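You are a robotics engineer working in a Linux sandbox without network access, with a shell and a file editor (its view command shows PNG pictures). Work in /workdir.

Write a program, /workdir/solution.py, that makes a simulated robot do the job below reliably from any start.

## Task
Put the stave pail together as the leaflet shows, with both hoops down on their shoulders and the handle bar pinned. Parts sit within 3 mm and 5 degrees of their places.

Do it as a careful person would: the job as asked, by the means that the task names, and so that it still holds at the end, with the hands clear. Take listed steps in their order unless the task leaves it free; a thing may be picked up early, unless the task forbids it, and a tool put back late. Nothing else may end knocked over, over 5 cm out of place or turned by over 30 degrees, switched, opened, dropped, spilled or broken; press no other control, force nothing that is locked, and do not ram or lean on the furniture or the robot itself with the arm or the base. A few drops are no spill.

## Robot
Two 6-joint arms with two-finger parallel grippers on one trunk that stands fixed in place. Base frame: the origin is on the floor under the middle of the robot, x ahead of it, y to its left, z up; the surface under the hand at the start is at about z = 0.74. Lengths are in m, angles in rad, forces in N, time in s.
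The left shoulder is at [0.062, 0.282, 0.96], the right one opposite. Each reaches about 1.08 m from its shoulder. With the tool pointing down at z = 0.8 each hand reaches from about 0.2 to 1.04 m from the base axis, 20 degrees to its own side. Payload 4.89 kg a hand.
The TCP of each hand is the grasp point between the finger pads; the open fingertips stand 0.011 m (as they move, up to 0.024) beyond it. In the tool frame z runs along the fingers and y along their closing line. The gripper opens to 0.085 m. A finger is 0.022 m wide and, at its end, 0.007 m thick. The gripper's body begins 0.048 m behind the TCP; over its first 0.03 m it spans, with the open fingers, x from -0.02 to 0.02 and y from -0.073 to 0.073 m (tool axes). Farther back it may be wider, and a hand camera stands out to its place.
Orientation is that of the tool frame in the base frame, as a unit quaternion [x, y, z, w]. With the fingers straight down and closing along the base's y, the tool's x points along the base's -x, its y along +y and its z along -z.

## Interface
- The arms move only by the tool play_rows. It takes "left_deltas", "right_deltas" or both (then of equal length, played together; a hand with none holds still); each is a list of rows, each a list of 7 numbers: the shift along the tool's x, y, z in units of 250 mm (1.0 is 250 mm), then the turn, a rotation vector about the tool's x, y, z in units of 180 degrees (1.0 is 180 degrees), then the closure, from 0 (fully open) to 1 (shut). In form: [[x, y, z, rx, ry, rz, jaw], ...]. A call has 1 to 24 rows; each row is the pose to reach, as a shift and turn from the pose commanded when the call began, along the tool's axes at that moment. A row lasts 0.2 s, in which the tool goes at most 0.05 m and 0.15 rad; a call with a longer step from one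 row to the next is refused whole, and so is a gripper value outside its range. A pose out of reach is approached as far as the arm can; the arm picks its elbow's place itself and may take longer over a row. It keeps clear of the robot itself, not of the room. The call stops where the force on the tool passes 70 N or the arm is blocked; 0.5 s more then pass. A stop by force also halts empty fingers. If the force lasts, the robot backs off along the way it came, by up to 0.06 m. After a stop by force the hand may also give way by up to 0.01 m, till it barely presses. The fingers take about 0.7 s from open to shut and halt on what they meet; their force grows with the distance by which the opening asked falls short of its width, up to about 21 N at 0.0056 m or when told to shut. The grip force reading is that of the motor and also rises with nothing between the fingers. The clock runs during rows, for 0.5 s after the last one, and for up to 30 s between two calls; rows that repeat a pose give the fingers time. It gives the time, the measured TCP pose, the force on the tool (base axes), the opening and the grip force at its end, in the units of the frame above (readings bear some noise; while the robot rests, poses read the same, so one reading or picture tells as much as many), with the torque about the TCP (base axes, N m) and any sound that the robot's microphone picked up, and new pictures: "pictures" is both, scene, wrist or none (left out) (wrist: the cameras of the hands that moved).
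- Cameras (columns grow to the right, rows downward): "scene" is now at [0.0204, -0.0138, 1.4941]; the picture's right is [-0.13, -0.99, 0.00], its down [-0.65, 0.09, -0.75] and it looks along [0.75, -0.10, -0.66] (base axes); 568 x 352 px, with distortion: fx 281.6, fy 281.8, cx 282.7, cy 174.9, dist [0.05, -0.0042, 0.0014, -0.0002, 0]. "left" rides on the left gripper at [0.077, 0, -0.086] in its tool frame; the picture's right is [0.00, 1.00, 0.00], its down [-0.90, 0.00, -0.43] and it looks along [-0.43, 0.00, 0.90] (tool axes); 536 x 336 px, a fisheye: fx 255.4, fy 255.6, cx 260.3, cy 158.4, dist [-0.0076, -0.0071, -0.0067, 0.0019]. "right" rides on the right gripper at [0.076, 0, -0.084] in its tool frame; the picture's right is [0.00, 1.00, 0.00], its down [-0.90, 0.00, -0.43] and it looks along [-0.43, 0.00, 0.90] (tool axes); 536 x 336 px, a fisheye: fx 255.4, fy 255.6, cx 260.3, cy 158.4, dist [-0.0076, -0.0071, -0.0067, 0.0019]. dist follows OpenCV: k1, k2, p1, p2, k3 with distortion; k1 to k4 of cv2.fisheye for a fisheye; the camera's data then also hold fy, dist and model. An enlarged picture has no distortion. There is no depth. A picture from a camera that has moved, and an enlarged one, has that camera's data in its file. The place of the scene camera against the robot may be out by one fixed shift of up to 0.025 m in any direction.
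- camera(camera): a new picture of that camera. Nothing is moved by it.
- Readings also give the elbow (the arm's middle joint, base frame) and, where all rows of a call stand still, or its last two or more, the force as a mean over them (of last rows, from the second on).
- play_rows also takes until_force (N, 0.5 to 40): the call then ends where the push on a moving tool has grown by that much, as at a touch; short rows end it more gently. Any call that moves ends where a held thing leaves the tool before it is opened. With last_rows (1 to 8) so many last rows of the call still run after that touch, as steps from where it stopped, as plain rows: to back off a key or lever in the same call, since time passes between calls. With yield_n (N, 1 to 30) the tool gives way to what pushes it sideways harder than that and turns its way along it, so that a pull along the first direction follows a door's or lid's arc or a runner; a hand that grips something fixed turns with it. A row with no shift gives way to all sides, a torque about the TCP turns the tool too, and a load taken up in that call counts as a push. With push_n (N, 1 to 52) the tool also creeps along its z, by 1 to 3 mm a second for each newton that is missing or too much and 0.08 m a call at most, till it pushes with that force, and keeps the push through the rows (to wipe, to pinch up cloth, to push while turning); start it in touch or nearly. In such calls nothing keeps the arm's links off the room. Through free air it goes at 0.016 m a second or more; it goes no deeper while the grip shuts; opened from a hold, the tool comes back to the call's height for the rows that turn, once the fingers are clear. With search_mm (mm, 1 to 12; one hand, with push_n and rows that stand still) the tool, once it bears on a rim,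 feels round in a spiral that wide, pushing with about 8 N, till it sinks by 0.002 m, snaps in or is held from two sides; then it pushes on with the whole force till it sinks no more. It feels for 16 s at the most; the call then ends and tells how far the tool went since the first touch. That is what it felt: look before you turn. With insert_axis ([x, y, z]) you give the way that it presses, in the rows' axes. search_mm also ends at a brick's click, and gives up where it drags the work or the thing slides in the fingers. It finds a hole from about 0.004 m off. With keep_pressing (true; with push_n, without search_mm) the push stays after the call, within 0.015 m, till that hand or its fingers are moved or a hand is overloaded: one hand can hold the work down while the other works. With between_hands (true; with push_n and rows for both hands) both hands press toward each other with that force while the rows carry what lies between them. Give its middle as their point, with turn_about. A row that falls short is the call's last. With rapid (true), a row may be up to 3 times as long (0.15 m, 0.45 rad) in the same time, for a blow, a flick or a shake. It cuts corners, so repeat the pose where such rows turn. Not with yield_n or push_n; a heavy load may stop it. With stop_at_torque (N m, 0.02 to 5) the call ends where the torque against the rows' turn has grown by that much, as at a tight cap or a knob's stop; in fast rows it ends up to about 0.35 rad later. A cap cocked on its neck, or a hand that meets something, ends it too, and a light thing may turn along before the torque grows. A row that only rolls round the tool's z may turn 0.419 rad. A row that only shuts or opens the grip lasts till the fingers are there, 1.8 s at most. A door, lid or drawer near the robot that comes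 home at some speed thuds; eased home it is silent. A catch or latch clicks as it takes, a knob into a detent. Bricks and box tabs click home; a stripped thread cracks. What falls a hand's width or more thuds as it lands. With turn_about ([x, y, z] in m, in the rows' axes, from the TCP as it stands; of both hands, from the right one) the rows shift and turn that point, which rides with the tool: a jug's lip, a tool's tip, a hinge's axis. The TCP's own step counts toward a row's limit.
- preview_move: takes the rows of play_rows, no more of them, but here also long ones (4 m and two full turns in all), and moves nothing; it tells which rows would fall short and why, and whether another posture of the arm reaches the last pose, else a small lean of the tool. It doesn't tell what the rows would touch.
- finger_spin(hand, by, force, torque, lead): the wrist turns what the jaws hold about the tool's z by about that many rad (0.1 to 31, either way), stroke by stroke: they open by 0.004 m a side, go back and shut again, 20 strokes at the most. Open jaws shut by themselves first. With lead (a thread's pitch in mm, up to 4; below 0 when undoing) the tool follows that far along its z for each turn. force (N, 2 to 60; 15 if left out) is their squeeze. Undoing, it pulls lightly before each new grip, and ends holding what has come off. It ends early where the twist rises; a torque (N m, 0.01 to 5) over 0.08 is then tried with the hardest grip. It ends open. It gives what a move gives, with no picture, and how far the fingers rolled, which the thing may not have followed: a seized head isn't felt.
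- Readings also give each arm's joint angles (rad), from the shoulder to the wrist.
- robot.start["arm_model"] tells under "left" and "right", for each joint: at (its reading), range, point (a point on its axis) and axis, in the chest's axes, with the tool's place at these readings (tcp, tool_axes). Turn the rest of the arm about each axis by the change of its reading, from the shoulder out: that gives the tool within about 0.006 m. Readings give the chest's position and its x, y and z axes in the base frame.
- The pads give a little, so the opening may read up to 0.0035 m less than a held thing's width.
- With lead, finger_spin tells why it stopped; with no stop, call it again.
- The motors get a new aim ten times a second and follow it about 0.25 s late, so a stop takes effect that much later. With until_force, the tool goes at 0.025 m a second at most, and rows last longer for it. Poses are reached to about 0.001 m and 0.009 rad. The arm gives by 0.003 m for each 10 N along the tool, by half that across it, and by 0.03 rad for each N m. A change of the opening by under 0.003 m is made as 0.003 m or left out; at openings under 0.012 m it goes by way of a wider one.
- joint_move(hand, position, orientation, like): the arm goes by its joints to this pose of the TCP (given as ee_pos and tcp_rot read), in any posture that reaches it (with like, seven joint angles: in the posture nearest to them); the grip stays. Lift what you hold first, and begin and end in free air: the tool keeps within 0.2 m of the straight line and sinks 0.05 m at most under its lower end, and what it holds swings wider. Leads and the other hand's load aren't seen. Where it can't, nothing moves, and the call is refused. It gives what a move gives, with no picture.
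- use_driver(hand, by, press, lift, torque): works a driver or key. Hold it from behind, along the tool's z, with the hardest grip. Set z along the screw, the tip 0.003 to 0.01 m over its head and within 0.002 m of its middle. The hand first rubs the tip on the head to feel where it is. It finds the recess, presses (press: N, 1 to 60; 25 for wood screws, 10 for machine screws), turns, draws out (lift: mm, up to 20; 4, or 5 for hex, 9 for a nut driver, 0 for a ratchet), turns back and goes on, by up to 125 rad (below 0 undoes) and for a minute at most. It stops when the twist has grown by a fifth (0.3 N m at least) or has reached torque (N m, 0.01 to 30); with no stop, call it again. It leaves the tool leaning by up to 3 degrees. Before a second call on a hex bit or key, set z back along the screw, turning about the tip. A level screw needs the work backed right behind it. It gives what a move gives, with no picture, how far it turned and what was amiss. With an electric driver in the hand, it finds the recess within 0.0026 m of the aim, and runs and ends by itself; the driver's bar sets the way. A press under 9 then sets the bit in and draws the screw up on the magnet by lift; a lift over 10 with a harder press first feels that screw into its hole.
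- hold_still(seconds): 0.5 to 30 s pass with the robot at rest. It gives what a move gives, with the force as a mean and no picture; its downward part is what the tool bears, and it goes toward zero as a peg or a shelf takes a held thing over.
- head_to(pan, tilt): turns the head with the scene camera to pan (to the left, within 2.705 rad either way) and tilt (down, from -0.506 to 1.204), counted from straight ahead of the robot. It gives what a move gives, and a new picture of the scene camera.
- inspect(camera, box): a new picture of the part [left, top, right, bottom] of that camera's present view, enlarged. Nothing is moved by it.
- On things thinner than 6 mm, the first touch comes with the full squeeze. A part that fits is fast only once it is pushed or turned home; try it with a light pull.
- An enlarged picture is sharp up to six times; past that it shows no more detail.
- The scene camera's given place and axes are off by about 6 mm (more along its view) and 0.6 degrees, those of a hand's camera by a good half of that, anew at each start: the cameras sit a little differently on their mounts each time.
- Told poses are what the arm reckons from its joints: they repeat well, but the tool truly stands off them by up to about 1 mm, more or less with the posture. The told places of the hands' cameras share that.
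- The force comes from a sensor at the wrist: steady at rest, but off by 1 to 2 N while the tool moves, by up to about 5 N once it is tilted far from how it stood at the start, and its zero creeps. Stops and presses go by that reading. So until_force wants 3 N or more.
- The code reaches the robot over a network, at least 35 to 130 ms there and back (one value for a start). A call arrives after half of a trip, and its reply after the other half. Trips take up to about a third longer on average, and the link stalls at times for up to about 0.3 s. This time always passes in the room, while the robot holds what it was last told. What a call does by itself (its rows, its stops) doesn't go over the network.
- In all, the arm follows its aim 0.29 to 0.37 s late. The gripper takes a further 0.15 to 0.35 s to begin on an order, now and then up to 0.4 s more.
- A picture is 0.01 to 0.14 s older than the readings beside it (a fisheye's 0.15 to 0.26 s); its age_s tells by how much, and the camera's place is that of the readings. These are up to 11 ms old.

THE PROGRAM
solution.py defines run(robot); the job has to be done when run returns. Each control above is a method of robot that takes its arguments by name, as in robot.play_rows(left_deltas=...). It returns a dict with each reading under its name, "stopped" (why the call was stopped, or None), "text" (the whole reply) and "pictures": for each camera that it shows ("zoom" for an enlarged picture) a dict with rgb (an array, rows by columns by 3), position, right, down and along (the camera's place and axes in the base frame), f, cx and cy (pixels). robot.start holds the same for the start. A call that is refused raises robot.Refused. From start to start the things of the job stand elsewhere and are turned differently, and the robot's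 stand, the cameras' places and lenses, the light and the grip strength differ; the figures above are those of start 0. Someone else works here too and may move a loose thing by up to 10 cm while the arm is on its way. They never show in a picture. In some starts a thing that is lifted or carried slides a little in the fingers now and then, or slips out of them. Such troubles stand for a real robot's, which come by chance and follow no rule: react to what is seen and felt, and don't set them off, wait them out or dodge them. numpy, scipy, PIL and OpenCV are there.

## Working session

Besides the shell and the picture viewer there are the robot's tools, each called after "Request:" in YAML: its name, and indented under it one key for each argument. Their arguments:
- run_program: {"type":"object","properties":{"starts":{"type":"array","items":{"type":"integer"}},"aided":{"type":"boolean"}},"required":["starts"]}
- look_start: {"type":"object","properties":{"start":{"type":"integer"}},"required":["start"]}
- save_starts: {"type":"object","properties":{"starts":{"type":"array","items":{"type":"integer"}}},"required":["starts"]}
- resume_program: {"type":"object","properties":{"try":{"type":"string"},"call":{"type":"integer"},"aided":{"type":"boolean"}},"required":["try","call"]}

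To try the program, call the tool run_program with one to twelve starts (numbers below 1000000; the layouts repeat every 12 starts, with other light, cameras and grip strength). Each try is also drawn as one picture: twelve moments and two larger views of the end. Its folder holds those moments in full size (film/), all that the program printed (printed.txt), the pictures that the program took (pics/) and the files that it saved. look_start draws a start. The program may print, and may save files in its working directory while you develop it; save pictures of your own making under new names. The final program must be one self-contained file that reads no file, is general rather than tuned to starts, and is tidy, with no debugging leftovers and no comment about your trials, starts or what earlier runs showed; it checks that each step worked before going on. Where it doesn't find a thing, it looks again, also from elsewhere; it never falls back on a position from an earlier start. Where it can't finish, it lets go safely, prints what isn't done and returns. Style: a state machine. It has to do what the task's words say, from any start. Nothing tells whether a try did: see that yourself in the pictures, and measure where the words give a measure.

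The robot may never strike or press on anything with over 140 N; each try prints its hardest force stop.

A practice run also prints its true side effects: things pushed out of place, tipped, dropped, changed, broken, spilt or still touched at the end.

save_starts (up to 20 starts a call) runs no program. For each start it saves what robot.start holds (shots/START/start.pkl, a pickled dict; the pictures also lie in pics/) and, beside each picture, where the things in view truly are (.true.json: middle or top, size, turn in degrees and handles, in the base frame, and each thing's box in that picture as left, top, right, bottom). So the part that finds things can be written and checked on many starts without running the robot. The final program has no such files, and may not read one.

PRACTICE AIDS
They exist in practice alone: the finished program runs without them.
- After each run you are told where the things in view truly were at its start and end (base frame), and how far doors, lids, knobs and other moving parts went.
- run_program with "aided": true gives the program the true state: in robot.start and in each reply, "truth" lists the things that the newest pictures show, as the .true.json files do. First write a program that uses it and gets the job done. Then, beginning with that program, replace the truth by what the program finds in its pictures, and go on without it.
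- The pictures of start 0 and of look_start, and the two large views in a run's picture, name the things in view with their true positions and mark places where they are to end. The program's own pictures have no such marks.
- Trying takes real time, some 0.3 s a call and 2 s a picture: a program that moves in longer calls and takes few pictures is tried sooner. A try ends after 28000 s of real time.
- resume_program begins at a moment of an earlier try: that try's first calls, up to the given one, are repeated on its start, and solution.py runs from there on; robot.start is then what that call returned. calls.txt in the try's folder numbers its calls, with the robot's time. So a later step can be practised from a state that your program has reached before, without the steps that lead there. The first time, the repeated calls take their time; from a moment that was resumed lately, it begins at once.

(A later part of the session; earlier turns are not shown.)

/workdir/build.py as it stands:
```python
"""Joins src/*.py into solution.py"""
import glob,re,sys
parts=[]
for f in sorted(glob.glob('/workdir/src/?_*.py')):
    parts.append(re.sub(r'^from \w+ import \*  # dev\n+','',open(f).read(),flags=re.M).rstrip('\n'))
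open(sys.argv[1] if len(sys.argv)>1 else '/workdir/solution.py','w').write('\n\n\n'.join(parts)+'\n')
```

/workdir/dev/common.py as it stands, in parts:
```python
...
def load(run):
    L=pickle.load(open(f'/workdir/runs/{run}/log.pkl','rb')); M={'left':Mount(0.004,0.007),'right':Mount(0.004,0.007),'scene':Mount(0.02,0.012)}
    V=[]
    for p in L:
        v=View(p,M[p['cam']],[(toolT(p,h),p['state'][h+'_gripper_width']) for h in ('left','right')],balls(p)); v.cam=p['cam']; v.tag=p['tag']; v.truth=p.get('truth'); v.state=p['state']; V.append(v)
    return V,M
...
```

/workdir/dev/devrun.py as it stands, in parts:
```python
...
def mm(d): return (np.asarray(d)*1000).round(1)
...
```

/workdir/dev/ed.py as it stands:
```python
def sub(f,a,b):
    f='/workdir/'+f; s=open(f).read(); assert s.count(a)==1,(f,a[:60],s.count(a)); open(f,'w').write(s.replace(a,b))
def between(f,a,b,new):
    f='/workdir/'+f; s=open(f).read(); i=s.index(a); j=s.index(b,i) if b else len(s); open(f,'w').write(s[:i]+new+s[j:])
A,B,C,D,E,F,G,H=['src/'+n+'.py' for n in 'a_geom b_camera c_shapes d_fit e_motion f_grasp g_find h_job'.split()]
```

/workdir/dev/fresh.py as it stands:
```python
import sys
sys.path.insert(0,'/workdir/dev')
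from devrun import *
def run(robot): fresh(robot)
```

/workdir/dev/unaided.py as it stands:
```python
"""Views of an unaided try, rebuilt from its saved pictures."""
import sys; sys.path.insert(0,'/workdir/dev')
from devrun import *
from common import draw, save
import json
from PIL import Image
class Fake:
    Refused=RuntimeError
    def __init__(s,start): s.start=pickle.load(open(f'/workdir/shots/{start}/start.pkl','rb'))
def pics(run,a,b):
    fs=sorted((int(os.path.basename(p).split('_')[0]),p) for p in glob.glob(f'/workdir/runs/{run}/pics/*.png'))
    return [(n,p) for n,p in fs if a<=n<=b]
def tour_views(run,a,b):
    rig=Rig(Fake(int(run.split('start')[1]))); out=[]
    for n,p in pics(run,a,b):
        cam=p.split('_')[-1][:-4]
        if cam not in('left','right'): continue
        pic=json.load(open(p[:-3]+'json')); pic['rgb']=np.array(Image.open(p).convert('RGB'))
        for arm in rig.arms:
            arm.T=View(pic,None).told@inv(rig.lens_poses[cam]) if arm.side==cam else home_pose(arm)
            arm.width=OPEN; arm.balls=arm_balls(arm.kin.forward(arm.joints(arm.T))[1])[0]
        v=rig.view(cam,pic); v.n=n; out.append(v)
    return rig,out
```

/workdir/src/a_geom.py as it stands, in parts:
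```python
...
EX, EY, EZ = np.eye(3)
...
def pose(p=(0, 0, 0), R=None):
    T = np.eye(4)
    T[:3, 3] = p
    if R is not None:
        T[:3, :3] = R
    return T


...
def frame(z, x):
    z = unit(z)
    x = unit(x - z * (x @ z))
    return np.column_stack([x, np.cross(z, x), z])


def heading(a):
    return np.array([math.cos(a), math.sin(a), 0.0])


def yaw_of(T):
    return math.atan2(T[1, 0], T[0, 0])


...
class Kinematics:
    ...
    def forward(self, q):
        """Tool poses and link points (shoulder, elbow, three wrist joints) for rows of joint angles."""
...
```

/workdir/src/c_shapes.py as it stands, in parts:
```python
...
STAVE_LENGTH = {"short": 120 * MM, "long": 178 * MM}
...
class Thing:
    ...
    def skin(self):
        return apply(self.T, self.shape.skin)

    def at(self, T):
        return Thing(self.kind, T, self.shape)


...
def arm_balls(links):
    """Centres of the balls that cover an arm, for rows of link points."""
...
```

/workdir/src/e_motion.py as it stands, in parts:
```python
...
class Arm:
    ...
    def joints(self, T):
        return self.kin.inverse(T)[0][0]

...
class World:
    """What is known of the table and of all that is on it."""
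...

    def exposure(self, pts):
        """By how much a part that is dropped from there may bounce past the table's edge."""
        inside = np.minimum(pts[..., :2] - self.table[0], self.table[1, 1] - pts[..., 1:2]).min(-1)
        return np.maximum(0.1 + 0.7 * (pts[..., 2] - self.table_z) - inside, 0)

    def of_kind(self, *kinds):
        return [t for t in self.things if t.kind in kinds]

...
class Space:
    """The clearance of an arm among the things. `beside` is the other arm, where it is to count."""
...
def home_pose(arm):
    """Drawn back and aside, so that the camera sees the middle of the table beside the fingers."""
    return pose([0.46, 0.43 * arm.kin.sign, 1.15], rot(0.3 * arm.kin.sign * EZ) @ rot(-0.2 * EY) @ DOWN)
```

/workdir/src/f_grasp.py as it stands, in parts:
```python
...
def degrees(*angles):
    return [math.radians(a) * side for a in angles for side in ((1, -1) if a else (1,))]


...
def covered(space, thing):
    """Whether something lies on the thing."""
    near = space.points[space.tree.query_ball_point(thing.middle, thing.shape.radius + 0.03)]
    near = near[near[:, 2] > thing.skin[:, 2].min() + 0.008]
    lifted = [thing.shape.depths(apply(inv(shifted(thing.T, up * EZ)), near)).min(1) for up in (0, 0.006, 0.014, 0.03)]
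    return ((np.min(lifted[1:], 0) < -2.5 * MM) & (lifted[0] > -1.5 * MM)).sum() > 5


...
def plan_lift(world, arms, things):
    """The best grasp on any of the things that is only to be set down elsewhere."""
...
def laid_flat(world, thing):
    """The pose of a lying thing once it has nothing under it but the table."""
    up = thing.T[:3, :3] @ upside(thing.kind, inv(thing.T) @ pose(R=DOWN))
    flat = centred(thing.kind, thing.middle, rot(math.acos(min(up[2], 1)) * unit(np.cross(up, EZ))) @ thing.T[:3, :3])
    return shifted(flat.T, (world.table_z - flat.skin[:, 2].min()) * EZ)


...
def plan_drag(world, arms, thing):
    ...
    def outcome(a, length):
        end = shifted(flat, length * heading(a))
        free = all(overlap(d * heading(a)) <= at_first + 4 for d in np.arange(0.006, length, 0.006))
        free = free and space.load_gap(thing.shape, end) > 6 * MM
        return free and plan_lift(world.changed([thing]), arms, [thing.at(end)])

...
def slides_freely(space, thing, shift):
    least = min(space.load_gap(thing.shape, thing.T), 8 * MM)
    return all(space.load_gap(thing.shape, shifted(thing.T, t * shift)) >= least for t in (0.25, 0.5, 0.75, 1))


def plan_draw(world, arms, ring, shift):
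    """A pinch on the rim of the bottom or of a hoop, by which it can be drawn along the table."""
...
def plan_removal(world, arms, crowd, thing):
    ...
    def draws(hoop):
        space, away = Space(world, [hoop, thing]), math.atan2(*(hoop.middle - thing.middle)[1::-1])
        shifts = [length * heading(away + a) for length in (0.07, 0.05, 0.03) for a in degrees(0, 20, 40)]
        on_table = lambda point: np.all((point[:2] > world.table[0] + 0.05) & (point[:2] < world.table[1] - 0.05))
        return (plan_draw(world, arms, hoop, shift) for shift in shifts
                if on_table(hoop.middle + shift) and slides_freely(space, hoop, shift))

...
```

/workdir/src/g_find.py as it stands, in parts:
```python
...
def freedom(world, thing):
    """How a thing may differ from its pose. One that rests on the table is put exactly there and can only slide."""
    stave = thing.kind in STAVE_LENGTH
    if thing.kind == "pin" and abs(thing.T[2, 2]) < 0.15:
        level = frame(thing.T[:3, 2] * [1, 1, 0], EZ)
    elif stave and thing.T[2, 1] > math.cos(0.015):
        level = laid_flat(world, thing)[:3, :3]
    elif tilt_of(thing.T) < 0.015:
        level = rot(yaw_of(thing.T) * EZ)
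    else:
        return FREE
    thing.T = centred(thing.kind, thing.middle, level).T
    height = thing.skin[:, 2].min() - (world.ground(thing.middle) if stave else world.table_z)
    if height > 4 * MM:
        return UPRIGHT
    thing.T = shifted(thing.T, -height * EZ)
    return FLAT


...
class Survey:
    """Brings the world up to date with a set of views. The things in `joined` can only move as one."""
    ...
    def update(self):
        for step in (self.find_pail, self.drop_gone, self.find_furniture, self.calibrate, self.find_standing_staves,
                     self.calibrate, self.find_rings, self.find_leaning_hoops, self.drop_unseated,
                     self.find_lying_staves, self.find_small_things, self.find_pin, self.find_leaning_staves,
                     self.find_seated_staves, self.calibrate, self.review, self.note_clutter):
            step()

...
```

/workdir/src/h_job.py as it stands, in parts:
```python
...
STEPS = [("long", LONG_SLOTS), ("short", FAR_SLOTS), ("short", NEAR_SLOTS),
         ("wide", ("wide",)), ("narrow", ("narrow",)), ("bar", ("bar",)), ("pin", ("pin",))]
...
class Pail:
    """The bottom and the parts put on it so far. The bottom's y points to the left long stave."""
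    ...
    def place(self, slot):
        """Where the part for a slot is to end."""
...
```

```bash
cd /workdir && ls runs/070_start132/pics/*.png | sed 's/.*\///;s/.png//' | awk -F_ '{printf "%s%s ", $1+0, substr($2,1,1)}' | cut -c1-3300; ls runs | grep -E "start(120|108|96|84|72|48|24|60|0)$"; cat dev/zs.py
```

```text
0l 0r 0s 1s 2s 5l 8l 10l 12l 15l 17l 19l 22l 24l 27l 31l 33l 36l 40r 42r 44r 47r 49r 51r 54r 56r 59r 61r 65r 67r 70r 74s 75s 76z 77z 78z 83z 84z 85z 95l 97l 99l 1000z 1007l 1009l 1011l 1013l 1015l 1017l 1019l 101l 1021l 1023l 1025l 1028l 1030l 1032l 1035r 1037r 1039r 1041r 1043r 1045r 1047r 104l 1050r 1052r 1054r 1057r 1059r 1061r 1064s 1065s 1066z 1067z 1068z 106l 1072z 1073z 1074z 1083l 1085l 1087l 1089l 108l 1091l 1093l 1095l 1097l 1099l 1101l 1104l 1106l 1108l 110l 1111r 1113r 1115r 1117r 1119r 1121r 1123r 1125r 1127r 1130r 1133r 1135r 1137r 113l 1140s 1141s 1142z 1143z 1144z 1148z 1149z 1150z 1159l 115l 1161l 1163l 1165l 1167l 1169l 1171l 1173l 1175l 1177l 1180l 1182l 1184l 1187r 1189r 1191r 1193r 1195r 1197r 1199r 119l 1201r 1203r 1205r 1209r 1211r 1213r 1216s 1217s 1218z 1219z 121l 1220z 1224z 1225z 1226z 1235l 1237l 1239l 123l 1241l 1243l 1245l 1247l 1249l 1251l 1253l 1256l 1258l 1260l 1263r 1265r 1267r 1269r 1271r 1273r 1275r 1277r 1279r 127r 1281r 1284r 1286r 1288r 1292s 1293s 1294z 1295z 1296z 129r 1300z 1301z 1302z 1311l 1313l 1315l 1317l 1319l 131r 1321l 1323l 1325l 1327l 1329l 1332l 1334l 1336l 1339r 133r 1341r 1343r 1345r 1347r 1349r 1351r 1353r 1355r 1357r 1360r 1362r 1364r 1367s 1368s 1369z 136r 1370z 1371z 1375z 1376z 1377z 1386l 1388l 138r 1390l 1392l 1394l 1396l 1398l 1400l 1402l 1404l 1407l 1409l 140r 1411l 1414r 1416r 1418r 1420r 1422r 1424r 1426r 1428r 142r 1430r 1432r 1435r 1437r 1439r 1442s 1443s 1444z 1445z 1446z 144r 1450z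 1451z 1452z 1461l 1463l 1465l 1467l 1469l 1471l 1473l 1475l 1477l 1479l 147r 1482l 1484l 1486l 1489r 1491r 1493r 1495r 1497r 1499r 1501r 1503r 1505r 1507r 150r 1510r 1512r 1514r 1517s 1518s 1519z 1520z 1521z 1522z 1523z 1524z 1527z 1528z 1529z 1536l 1538l 153r 1540l 1542l 1544l 1546l 1548l 1550l 1552l 1554l 1557l 1559l 155r 1561l 1564r 1566r 1568r 1570r 1572r 1574r 1576r 1578r 1580r 1582r 1585r 1587r 1589r 158s 1592s 1593s 1594z 1595z 1596z 1597z 1598z 1599z 159s 1603z 1604z 1605z 160z 1614l 1616l 1618l 161z 1620l 1622l 1624l 1626l 1628l 162z 1630l 1632l 1635l 1637l 1639l 1642r 1644r 1646r 1648r 1650r 1652r 1654r 1656r 1658r 165z 1660r 1663r 1665r 1667r 1669s 166z 1670s 1671z 1672z 1673z 1674z 1675z 1676z 1678z 1679z 167z 1680z 1685z 1686z 1687z 1690z 1691z 1692z 1699z 1700z 1701z 1703z 1704z 1705z 1708z 1709z 1710z 1716z 1717z 1718z 1723z 1724z 1725z 1731z 1732z 1733z 1736z 1737z 173z 1742z 1743z 1746z 1747z 1748z 174z 1751z 1752z 1753z 1756z 1757z 1758z 175z 1761z 1762z 1763z 1766z 1767z 184z 185z 188z 189z 190z 195z 196z 198z 200z 201z 202z 207z 208z 209z 213z 214z 215z 220z 221z 222z 226z 227z 228z 235z 236z 237z 239z 240z 241z 247z 248z 249z 252z 253z 254z 260z 261z 268l 271l 273l 275l 277l 279l 281l 283l 285l 287l 291l 293l 295l 298r 300r 302r 304r 307r 309r 311r 313r 315r 317r 320r 323r 325r 328s 329s 330z 331z 332z 333z 334z 335z 338z 339z 340z 345z 346z 347z 349z 350z 351z 354z 355z 356z 361z 362z 363z 366z 367z 368z 373z 374z 375z 377z 379z 380z 385z 386z 387z 390z 391z 396z 397z 399z 400z 402z 407z 408z 409z 412z 413z 414z 419z 420z 421z 425z 426z 427z 432z 433z 434z 437z 438z 439z 444z 445z 446z 448z 449z 450z 456z 457z 458z 461z 462z 463z 468z 469z 471z 472z 473z 478z 479z 480z 484z 485z 486z 491z 492z 493z 496z 497z 498z 503z 504z 505z 510z 511z 516z 517z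 520z 521z 522z 529z 530z 5
006_start0
030_start24
031_start24
033_start48
037_start60
038_start72
050_start84
057_start96
060_start108
061_start120
066_start120
"""zs.py RUN first last [H] [pick]: enlarged pictures by file number; pick = which of each triple (e.g. 01)"""
import sys,glob,cv2,numpy as np
run,a,b=sys.argv[1],int(sys.argv[2]),int(sys.argv[3]); H=int(sys.argv[4]) if len(sys.argv)>4 else 260; pick=sys.argv[5] if len(sys.argv)>5 else '012'
fs=sorted((int(p.split('/')[-1].split('_')[0]),p) for p in glob.glob(f'/workdir/runs/{run}/pics/*_zoom.png'))
fs=[(n,p) for n,p in fs if a<=n<=b]; out=[];k=0;prev=-9
for n,p in fs:
    k=k+1 if n==prev+1 and k<2 else 0; prev=n
    if str(k) in pick:
        i=cv2.imread(p); i=cv2.resize(i,(i.shape[1]*H//i.shape[0],H),interpolation=cv2.INTER_AREA); cv2.putText(i,str(n),(3,14),0,0.5,(0,255,255),1); out.append(i)
rows=[[]]
for im in out:
    if sum(i.shape[1] for i in rows[-1])+im.shape[1]>1750 and rows[-1]: rows.append([])
    rows[-1].append(im)
rows=[np.hstack(r) for r in rows]; w=max(r.shape[1] for r in rows)
cv2.imwrite('/workdir/v/a.png',np.vstack([np.pad(r,((0,0),(0,w-r.shape[1]),(0,0))) for r in rows]))
```

```bash
cd /workdir && sed -n 330,501p src/g_find.py
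```

```text
        found = layer.matches(front, np.radians(range(-40, 41, 2)), 3 * self.missing("leaflet"), True)
        self.admit([self.best([self.standing("leaflet", T)], FLAT, (20, 15, 10, 6, 4, 3)) for _, T in found], FAINT)
        found = layer.matches(rectangle(*2 * RACK[:2]), np.radians(range(0, 180, 5)), 3 * self.missing("rack"))
        self.admit([self.best([self.standing("rack", T)], FLAT) for _, T in found], FAINT)

    def find_rings(self):
        layer = self.layer(range(5, 30, 5), self.world.of_kind("bottom", *HOOPS, *STAVE_LENGTH), paper)
        kinds = [kind for kind in ("bottom", *HOOPS) if self.missing(kind)]
        yaws = {kind: (0,) if kind in HOOPS else (0, 0.17, 0.35) for kind in kinds}
        rings = [self.best([self.standing(kind, T @ turned(yaw * EZ)) for yaw in yaws[kind]], FLAT)
                 for _, T in layer.matches(polygon(0.08, 48), [0], len(kinds) + 1) for kind in kinds]
        for ring in sorted(rings, key=lambda t: -t.score):
            hollow = self.share(ring, TABLE) > 0.15
            apart = all(gap(ring.T, other.T)[0] > 0.03 for other in self.world.of_kind("bottom", *HOOPS))
            if apart and hollow == (ring.kind in HOOPS) and ring.score > FAINT and self.missing(ring.kind):
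                self.world.things.append(ring)
        for kind in HOOPS if len(self.joined) > FACETS else []:
            if self.missing(kind):
                bottom = self.joined[0]
                self.admit_hoop(hoop_on(bottom, kind, nearest_views(bottom, self.views), self.world.things))

    def find_standing_staves(self):
        finds, top = [], rectangle(0.038, 0.009)
        for kind, length in STAVE_LENGTH.items():
            layer = self.layer(length / MM + np.array([-2, 2.5, 7]), self.world.of_kind(*STAVE_LENGTH), pine)
            for _, T in layer.matches(top, np.radians(range(0, 180, 15)), 6 * self.wanted(kind), True):
                foot = np.clip(layer.level(T, top) + 2 * MM - length - self.world.table_z, 0, FLOOR)
                guesses = [self.standing(kind, T @ turned(a * EZ) @ pose(-5 * MM * EY), foot) for a in (0, math.pi)]
                if share(core(guesses[0]), self.views, WOOD) > 0.75:
                    finds.append(self.best(guesses, UPRIGHT))
        self.admit(finds)

    def find_lying_staves(self):
        layer = self.layer(range(5, 50, 5), self.world.of_kind("leaflet", *STAVE_LENGTH), pale)
        finds = []
        rolls_by_width = {0.039: (0,), 0.029: (-45, 45), 0.018: (-105, -75)}
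        for kind, (width, rolls) in itertools.product(STAVE_LENGTH, rolls_by_width.items()):
            outline = rectangle(STAVE_LENGTH[kind], width)
            for _, T in layer.matches(outline, np.radians(range(0, 180, 4)), 2 * self.wanted(kind), True):
                middle = T[:3, 3] + layer.level(T, outline) * EZ
                lying = T[:3, :3] @ frame(EX, EY)
                guesses = [centred(kind, middle, lying @ rot(roll * EZ)) for roll in np.radians(rolls)]
                if any(self.share(guesses[0], colour) > 0.75 for colour in (WOOD, PALE)):
                    finds.append(self.best(guesses))
        finds = [self.right_way_round(t) for t in finds if t.score > 0.3 and self.share(t, PALE) > 0.72]
        self.admit(finds, SURE)

    def find_small_things(self):
        layer = self.layer(range(5, 30, 5), self.world.things, red)
        h, head = BAR_SIDE / 2, 15 * MM
        side = np.array([[-BAR_END, head], [BAR_NECK, head], [BAR_NECK, h], [BAR_END, h]])
        outline = np.vstack([side, side[::-1] * [1, -1]])
        found = layer.matches(outline, np.radians(range(0, 360, 4)), 3 * self.missing("bar"))
        self.admit([self.best([self.standing("bar", T @ turned(a * EZ), h) for a in (0, math.pi)]) for _, T in found])
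        outline = rectangle(2 * BLOCK[0], 2 * BLOCK[0])
        found = layer.matches(outline, np.radians(range(0, 90, 10)), 3 * self.missing("block"))
        self.admit([self.best([self.standing("block", T)], FLAT) for _, T in found])

    def find_pin(self):
        layer = self.layer(range(5, 55, 8), self.world.of_kind("leaflet"), red)
        redness = cv2.blur(layer.tint, (5, 5))
        spot = self.grid.points(np.unravel_index(redness.argmax(), redness.shape), self.world.table_z)
        head = (PIN_SHAFT + PIN_HEAD / 2) * EZ
        lying = [frame(heading(a), EZ) for a in np.arange(12) * math.pi / 6]
        guesses = [Thing("pin", pose(spot + PIN_HEAD_R * EZ - R @ head, R)) for R in lying] + [Thing("pin", pose(spot))]
        self.admit([self.best(guesses, (0.01, 0.01, 0.004, 0.1, 0.1, 0.4))])

    def votes(self):
        """For points over the table: how many views see through them, see something unknown there, and see them."""
        world, leaflets = self.world, self.world.of_kind("leaflet")
        grid, heights = Grid(world.table + [[0.01], [-0.02]], 5 * MM), world.table_z + np.arange(7, 200, 5) * MM
        votes = np.zeros((len(heights),) + grid.size + (3,), np.float32)
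        for view in self.views:
            seen = unmasked(view)
            ground = view.on_plane(np.dstack(np.indices(seen.shape)[::-1]), world.table_z)[..., :2]
            over_table = np.all((ground > world.table[0] + 0.01) & (ground < world.table[1] - 0.01), -1)
            classes, on_leaflet = colours(view), silhouette(view, leaflets)
            solid = np.maximum(classes[..., [WOOD, RED]].max(2), pale(classes) * (1 - on_leaflet))
            odd = np.where(on_leaflet, pine(classes), solid * over_table)
            odd *= 1 - cv2.dilate(silhouette(view, [t for t in world.things if t not in leaflets]), np.ones((5, 5)))
            image = np.minimum(np.dstack([255 - cv2.dilate(solid, np.ones((3, 3))), odd, seen]), seen[..., None])
            for total, z in zip(votes, heights):
                total += grid.sweep(view, image, z)
        return grid, heights, np.moveaxis(votes, -1, 0) / 255

    def leftovers(self):
        """Clouds of points that no view sees through and that the known things don't account for."""
        grid, heights, (clear, odd, seen) = self.votes()
        solid = (clear < 0.08 * seen) & (odd > 0.2 * seen + 1)
        cells = np.argwhere(solid)
        points = grid.points(cells[:, 1:], heights[cells[:, :1]])
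        for leaflet in self.world.of_kind("leaflet"):
            solid[tuple(cells.T)] = leaflet.shape.depths(apply(inv(leaflet.T), points))[:, 0] > 6 * MM
        labels = ndimage.label(solid)[0][tuple(cells.T)]
        clouds = [points[labels == k] for k, size in enumerate(np.bincount(labels)) if k and size > 50]
        return [cloud for cloud in clouds if cloud[:, 2].min() < self.world.table_z + 0.05]

    def find_leaning_staves(self):
        finds = []
        for cloud in self.leftovers() if self.wanted(*STAVE_LENGTH) else []:
            centre = cloud.mean(0)
            along, across, _ = np.linalg.svd(cloud - centre, full_matrices=False)[2]
            along *= math.copysign(1, along[2])
            low, high = np.percentile((cloud - centre) @ along, [1, 99])
            for kind, length in STAVE_LENGTH.items():
                if self.wanted(kind) and high - low > 0.05:
                    middles = (low + length / 2, (low + high) / 2, high - length / 2)
                    guesses = [centred(kind, centre + t * along, frame(along, across) @ rot(roll * EZ))
                               for t in middles for roll in (0, 0.8, 1.6, 2.4)]
                    finds.append(self.right_way_round(self.best(guesses, reaches=(14, 10) + COARSE)))
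        self.admit(finds, SURE)

    def find_leaning_hoops(self):
        """A hoop that has fallen may lean on or hang from something, so it is looked for at all tilts."""
        kinds = [kind for kind in HOOPS if self.missing(kind)]
        if not kinds:
            return
        grid, heights, (clear, odd, seen) = self.votes()
        unknown = (odd - clear) / (seen + 1)
        unknown -= np.maximum(ndimage.uniform_filter(unknown, 7), 0)
        reach, circle, peaks = 16, layers((polygon(HOOPS["narrow"][0], 24), 0)), []
        padded = np.pad(unknown, reach, constant_values=-1)
        for tilt in np.radians(range(9, 90, 9)):
            for a in np.arange(0, 2 * math.pi, 0.16 / math.sin(tilt)):
                R = rot(tilt * heading(a))
                corners = reach + np.round(circle @ R.T / grid.step).astype(int)[:, [2, 0, 1]]
                merit = sum(padded[tuple(map(slice, corner, corner + unknown.shape))] for corner in corners)
                z, *cell = np.unravel_index(merit.argmax(), merit.shape)
                peaks.append((merit.max(), grid.points(cell, heights[z]), R))
        finds = [self.best([centred(kind, middle, R) for kind in kinds], reaches=(14, 10) + COARSE)
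                 for _, middle, R in sorted(peaks, key=lambda peak: -peak[0])[:10]]
        for hoop in sorted(finds, key=lambda hoop: -hoop.score):
            self.admit_hoop(hoop)

    def find_seated_staves(self):
        """Between its neighbours a stave hardly shows, so each empty place in the pail is looked at."""
        for slot in range(FACETS) if len(self.joined) > 1 else []:
            stave = Thing("long" if slot in LONG_SLOTS else "short", stave_place(self.joined[0], slot))
            if self.missing(stave.kind) and not clashes(stave, self.world.things) and self.crown_share(stave) > 0.8:
                self.world.things.append(stave)
                self.joined.append(stave)

    def calibrate(self):
        """Fit all things and the cameras' mounts together."""
        adjust(self.unknowns(), self.views, reaches=(6, 4, 3, 2, 1.5, 1.5), camera="mount")

    def review(self):
        """Settle which way round each thing is, now that all that hides it is known."""
        things = self.world.things
        adjust(self.unknowns(), self.views, (), FINE, "jitter")
        for k, thing in enumerate(things):
            if thing not in self.joined:
                others = things[:k] + things[k + 1:]
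                thing.T = right_way_round(self.world, thing, nearest_views(thing, self.views, 14), others).T
                freedom(self.world, thing)

    def note_clutter(self):
        points = np.vstack(self.leftovers() + [np.zeros((0, 3))])
        for leaflet in self.world.of_kind("leaflet"):
            points = points[leaflet.shape.depths(apply(inv(leaflet.T), points))[:, 0] > 0.035]
        self.world.clutter = thinned(points, 8 * MM)


def place_camera(world, views, reaches, offsets=((0, 0, 0),)):
    """Find a camera's mount from the known things, setting out from each of the offsets."""
    mount, tries = views[0].mount, []
    start = mount.T
    for offset in offsets:
        mount.T = shifted(start, offset)
        scores = adjust([Unknown(world.things, FIXED)], views, reaches=reaches, camera="mount")
        tries.append((np.mean(scores), mount.T))
    mount.T = max(tries, key=lambda pair: pair[0])[1]
```

```bash
cd /workdir && cat > dev/t70.py <<'E'
from unaided import *
run='070_start132'
f=pickle.load(open('/workdir/dev/found0.pkl','rb'))
w=World(); w.table=f[0]; J=[]
P=Pail(Thing('bottom',pose([0.66,0.02,0.74])))
for k,sl in [(k,sl) for k,slots in STEPS for sl in slots][:14]: P.parts[sl]=Thing(k,P.place(sl))
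w.things=P.members
for a,b in eval(sys.argv[1]):
    rig,views=tour_views(run,a,b)
    for t in w.of_kind('bar'): w.things.remove(t)
    s=Survey(w,views,P.members); s.update()
    bar=w.of_kind('bar')[0]; R=bar.T[:3,:3]
    for arm in rig.arms: arm.T=home_pose(arm); arm.balls=arm_balls(arm.kin.forward(arm.joints(arm.T))[1])[0]
    near=w.clutter[np.linalg.norm(w.clutter-bar.middle,axis=1)<0.15]
    L=plan_lift(w,rig.arms,[bar])
    print(a,len(views),mm(bar.middle),'yaw',round(math.degrees(yaw_of(bar.T))),'zrow',R[2].round(3),'score',round(bar.score,2),'low',mm(bar.skin[:,2].min()),'clutter near',len(near),near.size and (mm(near.min(0)),mm(near.max(0))),'covered',covered(Space(w,[bar]),bar),'lift',L and round(L.cost,1),[(t.kind,mm(t.middle).round().tolist()) for t in w.things if t not in P.members],flush=True)
    pickle.dump((w,P,views),open(f'/tmp/w132_{a}.pkl','wb'))
E
cd dev && timeout 570 python t70.py "[(1007,1061),(1083,1137),(1159,1213),(1235,1288),(1311,1364)]"
```

```text
Traceback (most recent call last):
  File "/workdir/dev/t70.py", line 9, in <module>
    rig,views=tour_views(run,a,b)
              ~~~~~~~~~~^^^^^^^^^
  File "/workdir/dev/unaided.py", line 14, in tour_views
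    rig=Rig(Fake(int(run.split('start')[1]))); out=[]
            ~~~~^^^^^^^^^^^^^^^^^^^^^^^^^^^^
  File "/workdir/dev/unaided.py", line 9, in __init__
    def __init__(s,start): s.start=pickle.load(open(f'/workdir/shots/{start}/start.pkl','rb'))
                                               ~~~~^^^^^^^^^^^^^^^^^^^^^^^^^^^^^^^^^^^^^^^^^^
FileNotFoundError: [Errno 2] No such file or directory: '/workdir/shots/132/start.pkl'
```

Request:
save_starts:
  starts: [132]

```text
shots/132: start.pkl, pics/000_scene.true.json, pics/000_right.true.json, pics/000_left.true.json
```

```bash
cd /workdir/dev && timeout 570 python t70.py "[(1007,1061),(1083,1137),(1159,1213),(1235,1288),(1311,1364)]"
```

```text
1007 26 [534.9 190.2 746.2] yaw -21 zrow [-0.001  0.119  0.993] score 0.8 low 737.8 clutter near 0 0 covered False lift None [('leaflet', [976.0, 16.0, 870.0]), ('rack', [722.0, -216.0, 750.0]), ('rack', [721.0, 255.0, 750.0]), ('bar', [535.0, 190.0, 746.0]), ('block', [485.0, -95.0, 751.0]), ('pin', [699.0, 526.0, 747.0])]
1083 26 [524.  158.8 746.4] yaw -3 zrow [-0.001  0.159  0.987] score 0.8 low 737.4 clutter near 0 0 covered False lift None [('leaflet', [976.0, 16.0, 870.0]), ('rack', [722.0, -216.0, 750.0]), ('rack', [721.0, 255.0, 750.0]), ('block', [485.0, -95.0, 751.0]), ('pin', [699.0, 526.0, 747.0]), ('bar', [524.0, 159.0, 746.0])]
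1159 26 [526.7 195.4 746.3] yaw -16 zrow [-0.001  0.131  0.991] score 0.8 low 737.7 clutter near 0 0 covered False lift None [('leaflet', [976.0, 16.0, 870.0]), ('rack', [722.0, -216.0, 750.0]), ('rack', [721.0, 255.0, 750.0]), ('block', [485.0, -95.0, 751.0]), ('pin', [699.0, 526.0, 747.0]), ('bar', [527.0, 195.0, 746.0])]
1235 26 [518.3 161.5 746.5] yaw 2 zrow [-0.003  0.166  0.986] score 0.82 low 737.6 clutter near 0 0 covered False lift None [('leaflet', [976.0, 16.0, 870.0]), ('rack', [722.0, -216.0, 750.0]), ('rack', [721.0, 255.0, 750.0]), ('block', [485.0, -95.0, 751.0]), ('pin', [699.0, 526.0, 747.0]), ('bar', [518.0, 162.0, 746.0])]
1311 26 [552.4 162.6 746.4] yaw 2 zrow [-0.001  0.178  0.984] score 0.79 low 737.3 clutter near 0 0 covered False lift None [('leaflet', [976.0, 16.0, 870.0]), ('rack', [722.0, -216.0, 750.0]), ('rack', [721.0, 255.0, 750.0]), ('block', [485.0, -95.0, 751.0]), ('pin', [699.0, 526.0, 747.0]), ('bar', [552.0, 163.0, 746.0])]
```

```bash
cd /workdir && grep -n "^FLAT\|^FREE\|FREE, \|^UPRIGHT\|^FIXED" src/d_fit.py | head; sed -n '/^class Unknown/,/^def /p' src/d_fit.py | head -40; python - <<'E'
import sys; sys.path.insert(0,'dev')
from ed import *
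sub(G,"""        level = laid_flat(world, thing)[:3, :3]
    elif tilt_of""","""        level = laid_flat(world, thing)[:3, :3]
    elif thing.kind == "bar" and abs(thing.T[2, 0]) < 0.025 and abs(thing.T[2, 2]) > 0.94:
        level = laid_flat(world, thing)[:3, :3]
    elif tilt_of""")
sub(G,"""    stave = thing.kind in STAVE_LENGTH
    if thing.kind == "pin" and abs(thing.T[2, 2]) < 0.15:
        level = frame(thing.T[:3, 2] * [1, 1, 0], EZ)
    elif stave and thing.T[2, 1] > math.cos(0.015):
        level = laid_flat(world, thing)[:3, :3]
    elif thing.kind == "bar" and abs(thing.T[2, 0]) < 0.025 and abs(thing.T[2, 2]) > 0.94:
        level""","""    stave, up = thing.kind in STAVE_LENGTH, thing.T[2, :3]
    if thing.kind == "pin" and abs(up[2]) < 0.15:
        level = frame(thing.T[:3, 2] * [1, 1, 0], EZ)
    elif (stave and up[1] > math.cos(0.015)) or (thing.kind == "bar" and abs(up[0]) < 0.025 and abs(up[2]) > 0.94):
        level""")
sub(E,"""    def exposure(self, pts):""","""    def inset(self, point):
        \"\"\"How far a point is from the table's nearest edge.\"\"\"
        return np.minimum(point[:2] - self.table[0], self.table[1] - point[:2]).min()

    def exposure(self, pts):""")
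sub(F,"""        on_table = lambda point: np.all((point[:2] > world.table[0] + 0.05) & (point[:2] < world.table[1] - 0.05))
        return (plan_draw(world, arms, hoop, shift) for shift in shifts
                if on_table(hoop.middle + shift) and slides_freely(space, hoop, shift))""","""        return (plan_draw(world, arms, hoop, shift) for shift in shifts
                if world.inset(hoop.middle + shift) > 0.05 and slides_freely(space, hoop, shift))""")
sub(F,"""        free = all(overlap(d * heading(a)) <= at_first + 4 for d in np.arange(0.006, length, 0.006))
""","""        free = world.inset(thing.at(end).middle) > min(0.08, world.inset(thing.middle))
        free = free and all(overlap(d * heading(a)) <= at_first + 4 for d in np.arange(0.006, length, 0.006))
""")
E
cd dev && timeout 500 python t70.py "[(1007,1061),(1235,1288),(1311,1364)]" | cut -c1-170
```

```text
210:FREE = (0.02, 0.02, 0.02, 0.3, 0.3, 0.3)
211:UPRIGHT = (0.02, 0.02, 0.006, 1e-6, 1e-6, 0.3)
212:FLAT = (0.02, 0.02, 1e-6, 1e-6, 1e-6, 0.3)
213:FIXED = (1e-6,) * 6
220:    def __init__(self, things, spread=FREE, pivot=None):
268:def fit(thing, views, others=(), reaches=COARSE, spread=FREE, pivot=None):
class Unknown:
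    """The pose of things that move as one: how far it may be off about a pivot, by default in base axes."""

    def __init__(self, things, spread=FREE, pivot=None):
        self.things, self.spread = things, spread
        self.start = self.pivot = pose(things[0].middle) if pivot is None else pivot

    def move(self, d):
        motion = nudged(self.pivot, d) @ inv(self.pivot)
        self.pivot = motion @ self.pivot
        for thing in self.things:
            thing.T = motion @ thing.T


def adjust(unknowns, views, others=(), reaches=COARSE, camera=None):
1007 26 [534.7 189.8 747. ] yaw -21 zrow [-0.  0.  1.] score 0.81 low 740.0 clutter near 0 0 covered False lift 0.0 [('leaflet', [976.0, 16.0, 870.0]), ('rack', [722.0, -
1235 26 [518.2 161.  747. ] yaw 2 zrow [0. 0. 1.] score 0.81 low 740.0 clutter near 0 0 covered False lift 0.0 [('leaflet', [976.0, 16.0, 870.0]), ('rack', [722.0, -216.0
1311 26 [552.3 162.  747. ] yaw 2 zrow [-0. -0.  1.] score 0.78 low 740.0 clutter near 0 0 covered False lift 0.0 [('leaflet', [976.0, 16.0, 870.0]), ('rack', [722.0, -21
```

```bash
cd /workdir && python build.py && awk 'length>120' solution.py; cp solution.py dev/built_071.py; cp dev/fresh.py solution.py
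```

```text
(no output)
```

Request:
run_program:
  starts: [123,124,126,132]
  aided: true

```text
start 123: the program ran to its end; ended at 962 s after 630 calls; force stops 0; side effects: none; picture: runs/072_start123/film.png
truly, at the start (base frame, m): pail bottom middle [0.76, 0.07, 0.754], turned -90.0 degrees; short stave middle [0.918, -0.286, 0.8], turned -170.0 degrees; short stave middle [0.94, 0.015, 0.8], turned 110.0 degrees; short stave middle [0.685, -0.059, 0.8], turned 45.0 degrees; long stave middle [0.963, -0.162, 0.746], turned -153.0 degrees; short stave middle [0.763, -0.06, 0.8], turned -18.0 degrees; short stave middle [0.718, 0.221, 0.8], turned 169.0 degrees; short stave middle [0.855, 0.201, 0.8], turned -127.0 degrees; short stave middle [0.651, 0.279, 0.8], turned 66.0 degrees; short stave middle [0.804, 0.503, 0.747], turned 178.0 degrees; long stave middle [0.795, 0.121, 0.776], turned 86.0 degrees; short stave middle [0.571, 0.025, 0.8], turned 158.0 degrees; short stave middle [0.92, 0.17, 0.8], turned -84.0 degrees; wide hoop middle [0.644, 0.425, 0.752], turned -92.0 degrees; narrow hoop middle [0.655, -0.21, 0.747], turned -99.0 degrees; handle bar middle [0.638, 0.133, 0.747], turned 87.0 degrees
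truly, at the end (base frame, m): pail bottom middle [0.76, 0.07, 0.754], turned -90.0 degrees; short stave middle [0.723, 0.132, 0.814], turned -148.0 degrees; short stave middle [0.698, 0.105, 0.814], turned -119.0 degrees; short stave middle [0.797, 0.008, 0.814], turned 30.0 degrees; long stave middle [0.76, 0.142, 0.843], turned -180.0 degrees; short stave middle [0.832, 0.07, 0.814], turned 89.0 degrees; short stave middle [0.823, 0.035, 0.814], turned 60.0 degrees; short stave middle [0.822, 0.107, 0.814], turned 120.0 degrees; short stave middle [0.725, 0.007, 0.814], turned -30.0 degrees; short stave middle [0.689, 0.069, 0.814], turned -90.0 degrees; long stave middle [0.761, -0.003, 0.843], turned 1.0 degrees; short stave middle [0.796, 0.133, 0.814], turned 151.0 degrees; short stave middle [0.699, 0.033, 0.814], turned -60.0 degrees; wide hoop middle [0.761, 0.07, 0.808], turned -165.0 degrees; narrow hoop middle [0.761, 0.069, 0.85], turned -54.0 degrees; handle bar middle [0.76, 0.064, 0.909], turned -89.0 degrees
pick: the wide hoop is not where it should be
The pail is together.

start 124: the program ran to its end; ended at 1674 s after 915 calls; force stops 0; side effects: none; picture: runs/072_start124/film.png
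truly, at the start (base frame, m): pail bottom middle [0.752, -0.015, 0.754], turned -99.0 degrees; short stave middle [0.886, 0.071, 0.8], turned 12.0 degrees; short stave middle [0.898, -0.009, 0.8], turned -165.0 degrees; short stave middle [0.923, -0.306, 0.8], turned -24.0 degrees; long stave middle [0.738, -0.265, 0.755], turned 177.0 degrees; short stave middle [0.901, -0.156, 0.8], turned 131.0 degrees; short stave middle [0.795, -0.42, 0.8], turned -52.0 degrees; short stave middle [0.66, 0.108, 0.8], turned 4.0 degrees; short stave middle [0.918, -0.105, 0.8], turned 1.0 degrees; short stave middle [0.752, 0.321, 0.8], turned -87.0 degrees; long stave middle [0.804, 0.348, 0.75], turned 15.0 degrees; short stave middle [0.82, 0.175, 0.809], turned 173.0 degrees; short stave middle [0.979, 0.252, 0.8], turned -46.0 degrees; wide hoop middle [0.613, 0.263, 0.752], turned -49.0 degrees; narrow hoop middle [0.641, -0.29, 0.747], turned -90.0 degrees; handle bar middle [0.573, -0.003, 0.747], turned -73.0 degrees
truly, at the end (base frame, m): pail bottom middle [0.752, -0.015, 0.754], turned -99.0 degrees; short stave middle [0.682, -0.004, 0.814], turned -99.0 degrees; short stave middle [0.727, 0.052, 0.814], turned -159.0 degrees; short stave middle [0.809, -0.061, 0.814], turned 52.0 degrees; long stave middle [0.765, 0.056, 0.843], turned 170.0 degrees; short stave middle [0.697, 0.03, 0.814], turned -129.0 degrees; short stave middle [0.824, -0.027, 0.814], turned 82.0 degrees; short stave middle [0.778, -0.083, 0.814], turned 21.0 degrees; short stave middle [0.685, -0.041, 0.814], turned -69.0 degrees; short stave middle [0.82, 0.01, 0.814], turned 111.0 degrees; long stave middle [0.741, -0.087, 0.843], turned -10.0 degrees; short stave middle [0.798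, 0.04, 0.814], turned 141.0 degrees; short stave middle [0.707, -0.071, 0.814], turned -40.0 degrees; wide hoop middle [0.754, -0.016, 0.808], turned -103.0 degrees; narrow hoop middle [0.753, -0.016, 0.849], turned -28.0 degrees; handle bar middle [0.752, -0.021, 0.909], turned -100.0 degrees
Once more: the short stave has shifted in the hand
Once more: the short stave has shifted in the hand
carry: stopped in row 8 (right hand): the held thing left the tool; the commanded pose is now the measured one
The pail is together.

start 126: the program ran to its end; ended at 1449 s after 888 calls; force stops 0; side effects: none; picture: runs/072_start126/film.png
truly, at the start (base frame, m): pail bottom middle [0.661, 0.043, 0.754], turned 12.0 degrees; short stave middle [0.708, -0.373, 0.8], turned -156.0 degrees; short stave middle [0.885, -0.063, 0.8], turned -127.0 degrees; short stave middle [0.824, -0.367, 0.8], turned 101.0 degrees; long stave middle [0.616, -0.343, 0.753], turned 175.0 degrees; short stave middle [0.761, -0.049, 0.759], turned 11.0 degrees; short stave middle [0.701, -0.091, 0.8], turned 5.0 degrees; short stave middle [0.857, 0.052, 0.8], turned -157.0 degrees; short stave middle [0.783, 0.056, 0.756], turned 174.0 degrees; short stave middle [0.877, 0.294, 0.8], turned 86.0 degrees; long stave middle [0.797, 0.141, 0.757], turned 105.0 degrees; short stave middle [0.819, 0.441, 0.8], turned 80.0 degrees; short stave middle [0.812, 0.032, 0.747], turned -11.0 degrees; wide hoop middle [0.586, 0.341, 0.752], turned 30.0 degrees; narrow hoop middle [0.571, -0.214, 0.747], turned -176.0 degrees; handle bar middle [0.51, 0.078, 0.747], turned 100.0 degrees
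truly, at the end (base frame, m): pail bottom middle [0.661, 0.043, 0.754], turned 12.0 degrees; short stave middle [0.685, 0.111, 0.814], turned 162.0 degrees; short stave middle [0.614, 0.097, 0.814], turned -139.0 degrees; short stave middle [0.73, 0.02, 0.814], turned 72.0 degrees; long stave middle [0.648, 0.113, 0.843], turned -169.0 degrees; short stave middle [0.709, -0.01, 0.814], turned 42.0 degrees; short stave middle [0.593, 0.067, 0.814], turned -109.0 degrees; short stave middle [0.638, -0.025, 0.814], turned -18.0 degrees; short stave middle [0.59, 0.029, 0.814], turned -80.0 degrees; short stave middle [0.715, 0.09, 0.814], turned 132.0 degrees; long stave middle [0.675, -0.028, 0.843], turned 12.0 degrees; short stave middle [0.731, 0.056, 0.814], turned 102.0 degrees; short stave middle [0.607, -0.005, 0.814], turned -50.0 degrees; wide hoop middle [0.662, 0.042, 0.808], turned -20.0 degrees; narrow hoop middle [0.662, 0.043, 0.849], turned 147.0 degrees; handle bar middle [0.663, 0.037, 0.909], turned -79.0 degrees
pick: stopped in row 5 (left hand): the held thing left the tool; the commanded pose is now the measured one
Once more: the short stave has shifted in the hand
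pick: stopped in row 3 (left hand): the held thing left the tool; the commanded pose is now the measured one
pick: the narrow hoop is not where it should be
The pail is together.

start 132: the program ran to its end; ended at 1697 s after 1024 calls; force stops 0; side effects: none; picture: runs/072_start132/film.png
truly, at the start (base frame, m): pail bottom middle [0.66, 0.02, 0.754], turned -90.0 degrees; short stave middle [0.796, -0.153, 0.753], turned 1.0 degrees; short stave middle [0.624, -0.158, 0.8], turned -65.0 degrees; short stave middle [0.722, -0.298, 0.809], turned -59.0 degrees; long stave middle [0.845, -0.19, 0.746], turned -171.0 degrees; short stave middle [0.884, -0.072, 0.79], turned -71.0 degrees; short stave middle [0.808, -0.384, 0.8], turned 139.0 degrees; short stave middle [0.818, 0.128, 0.8], turned -122.0 degrees; short stave middle [0.823, 0.213, 0.8], turned 32.0 degrees; short stave middle [0.471, 0.234, 0.8], turned 58.0 degrees; long stave middle [0.793, 0.071, 0.829], turned 26.0 degrees; short stave middle [0.541, -0.077, 0.8], turned -48.0 degrees; short stave middle [0.75, 0.393, 0.8], turned -50.0 degrees; wide hoop middle [0.553, 0.364, 0.752], turned 100.0 degrees; narrow hoop middle [0.545, -0.332, 0.747], turned 112.0 degrees; handle bar middle [0.535, 0.163, 0.747], turned 5.0 degrees
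truly, at the end (base frame, m): pail bottom middle [0.66, 0.02, 0.754], turned -90.0 degrees; short stave middle [0.589, 0.02, 0.814], turned -90.0 degrees; short stave middle [0.722, -0.016, 0.814], turned 60.0 degrees; short stave middle [0.696, -0.043, 0.814], turned 29.0 degrees; long stave middle [0.661, 0.092, 0.843], turned 179.0 degrees; short stave middle [0.598, 0.055, 0.814], turned -120.0 degrees; short stave middle [0.598, -0.016, 0.814], turned -60.0 degrees; short stave middle [0.696, 0.082, 0.814], turned 150.0 degrees; short stave middle [0.732, 0.02, 0.814], turned 91.0 degrees; short stave middle [0.624, 0.082, 0.814], turned -150.0 degrees; long stave middle [0.66, -0.052, 0.843], turned -1.0 degrees; short stave middle [0.722, 0.056, 0.814], turned 120.0 degrees; short stave middle [0.624, -0.042, 0.814], turned -30.0 degrees; wide hoop middle [0.661, 0.02, 0.808], turned 37.0 degrees; narrow hoop middle [0.66, 0.02, 0.85], turned 172.0 degrees; handle bar middle [0.66, 0.015, 0.909], turned -90.0 degrees
carry: stopped in row 8 (right hand): the held thing left the tool; the commanded pose is now the measured one
carry: stopped in row 4 (left hand): the held thing left the tool; the commanded pose is now the measured one
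Once more: the handle bar sticks
Once more: the handle bar sticks
carry: stopped in row 21 (left hand): the held thing left the tool; the commanded pose is now the measured one
Once more: the pin has shifted in the hand
The pail is together.
```

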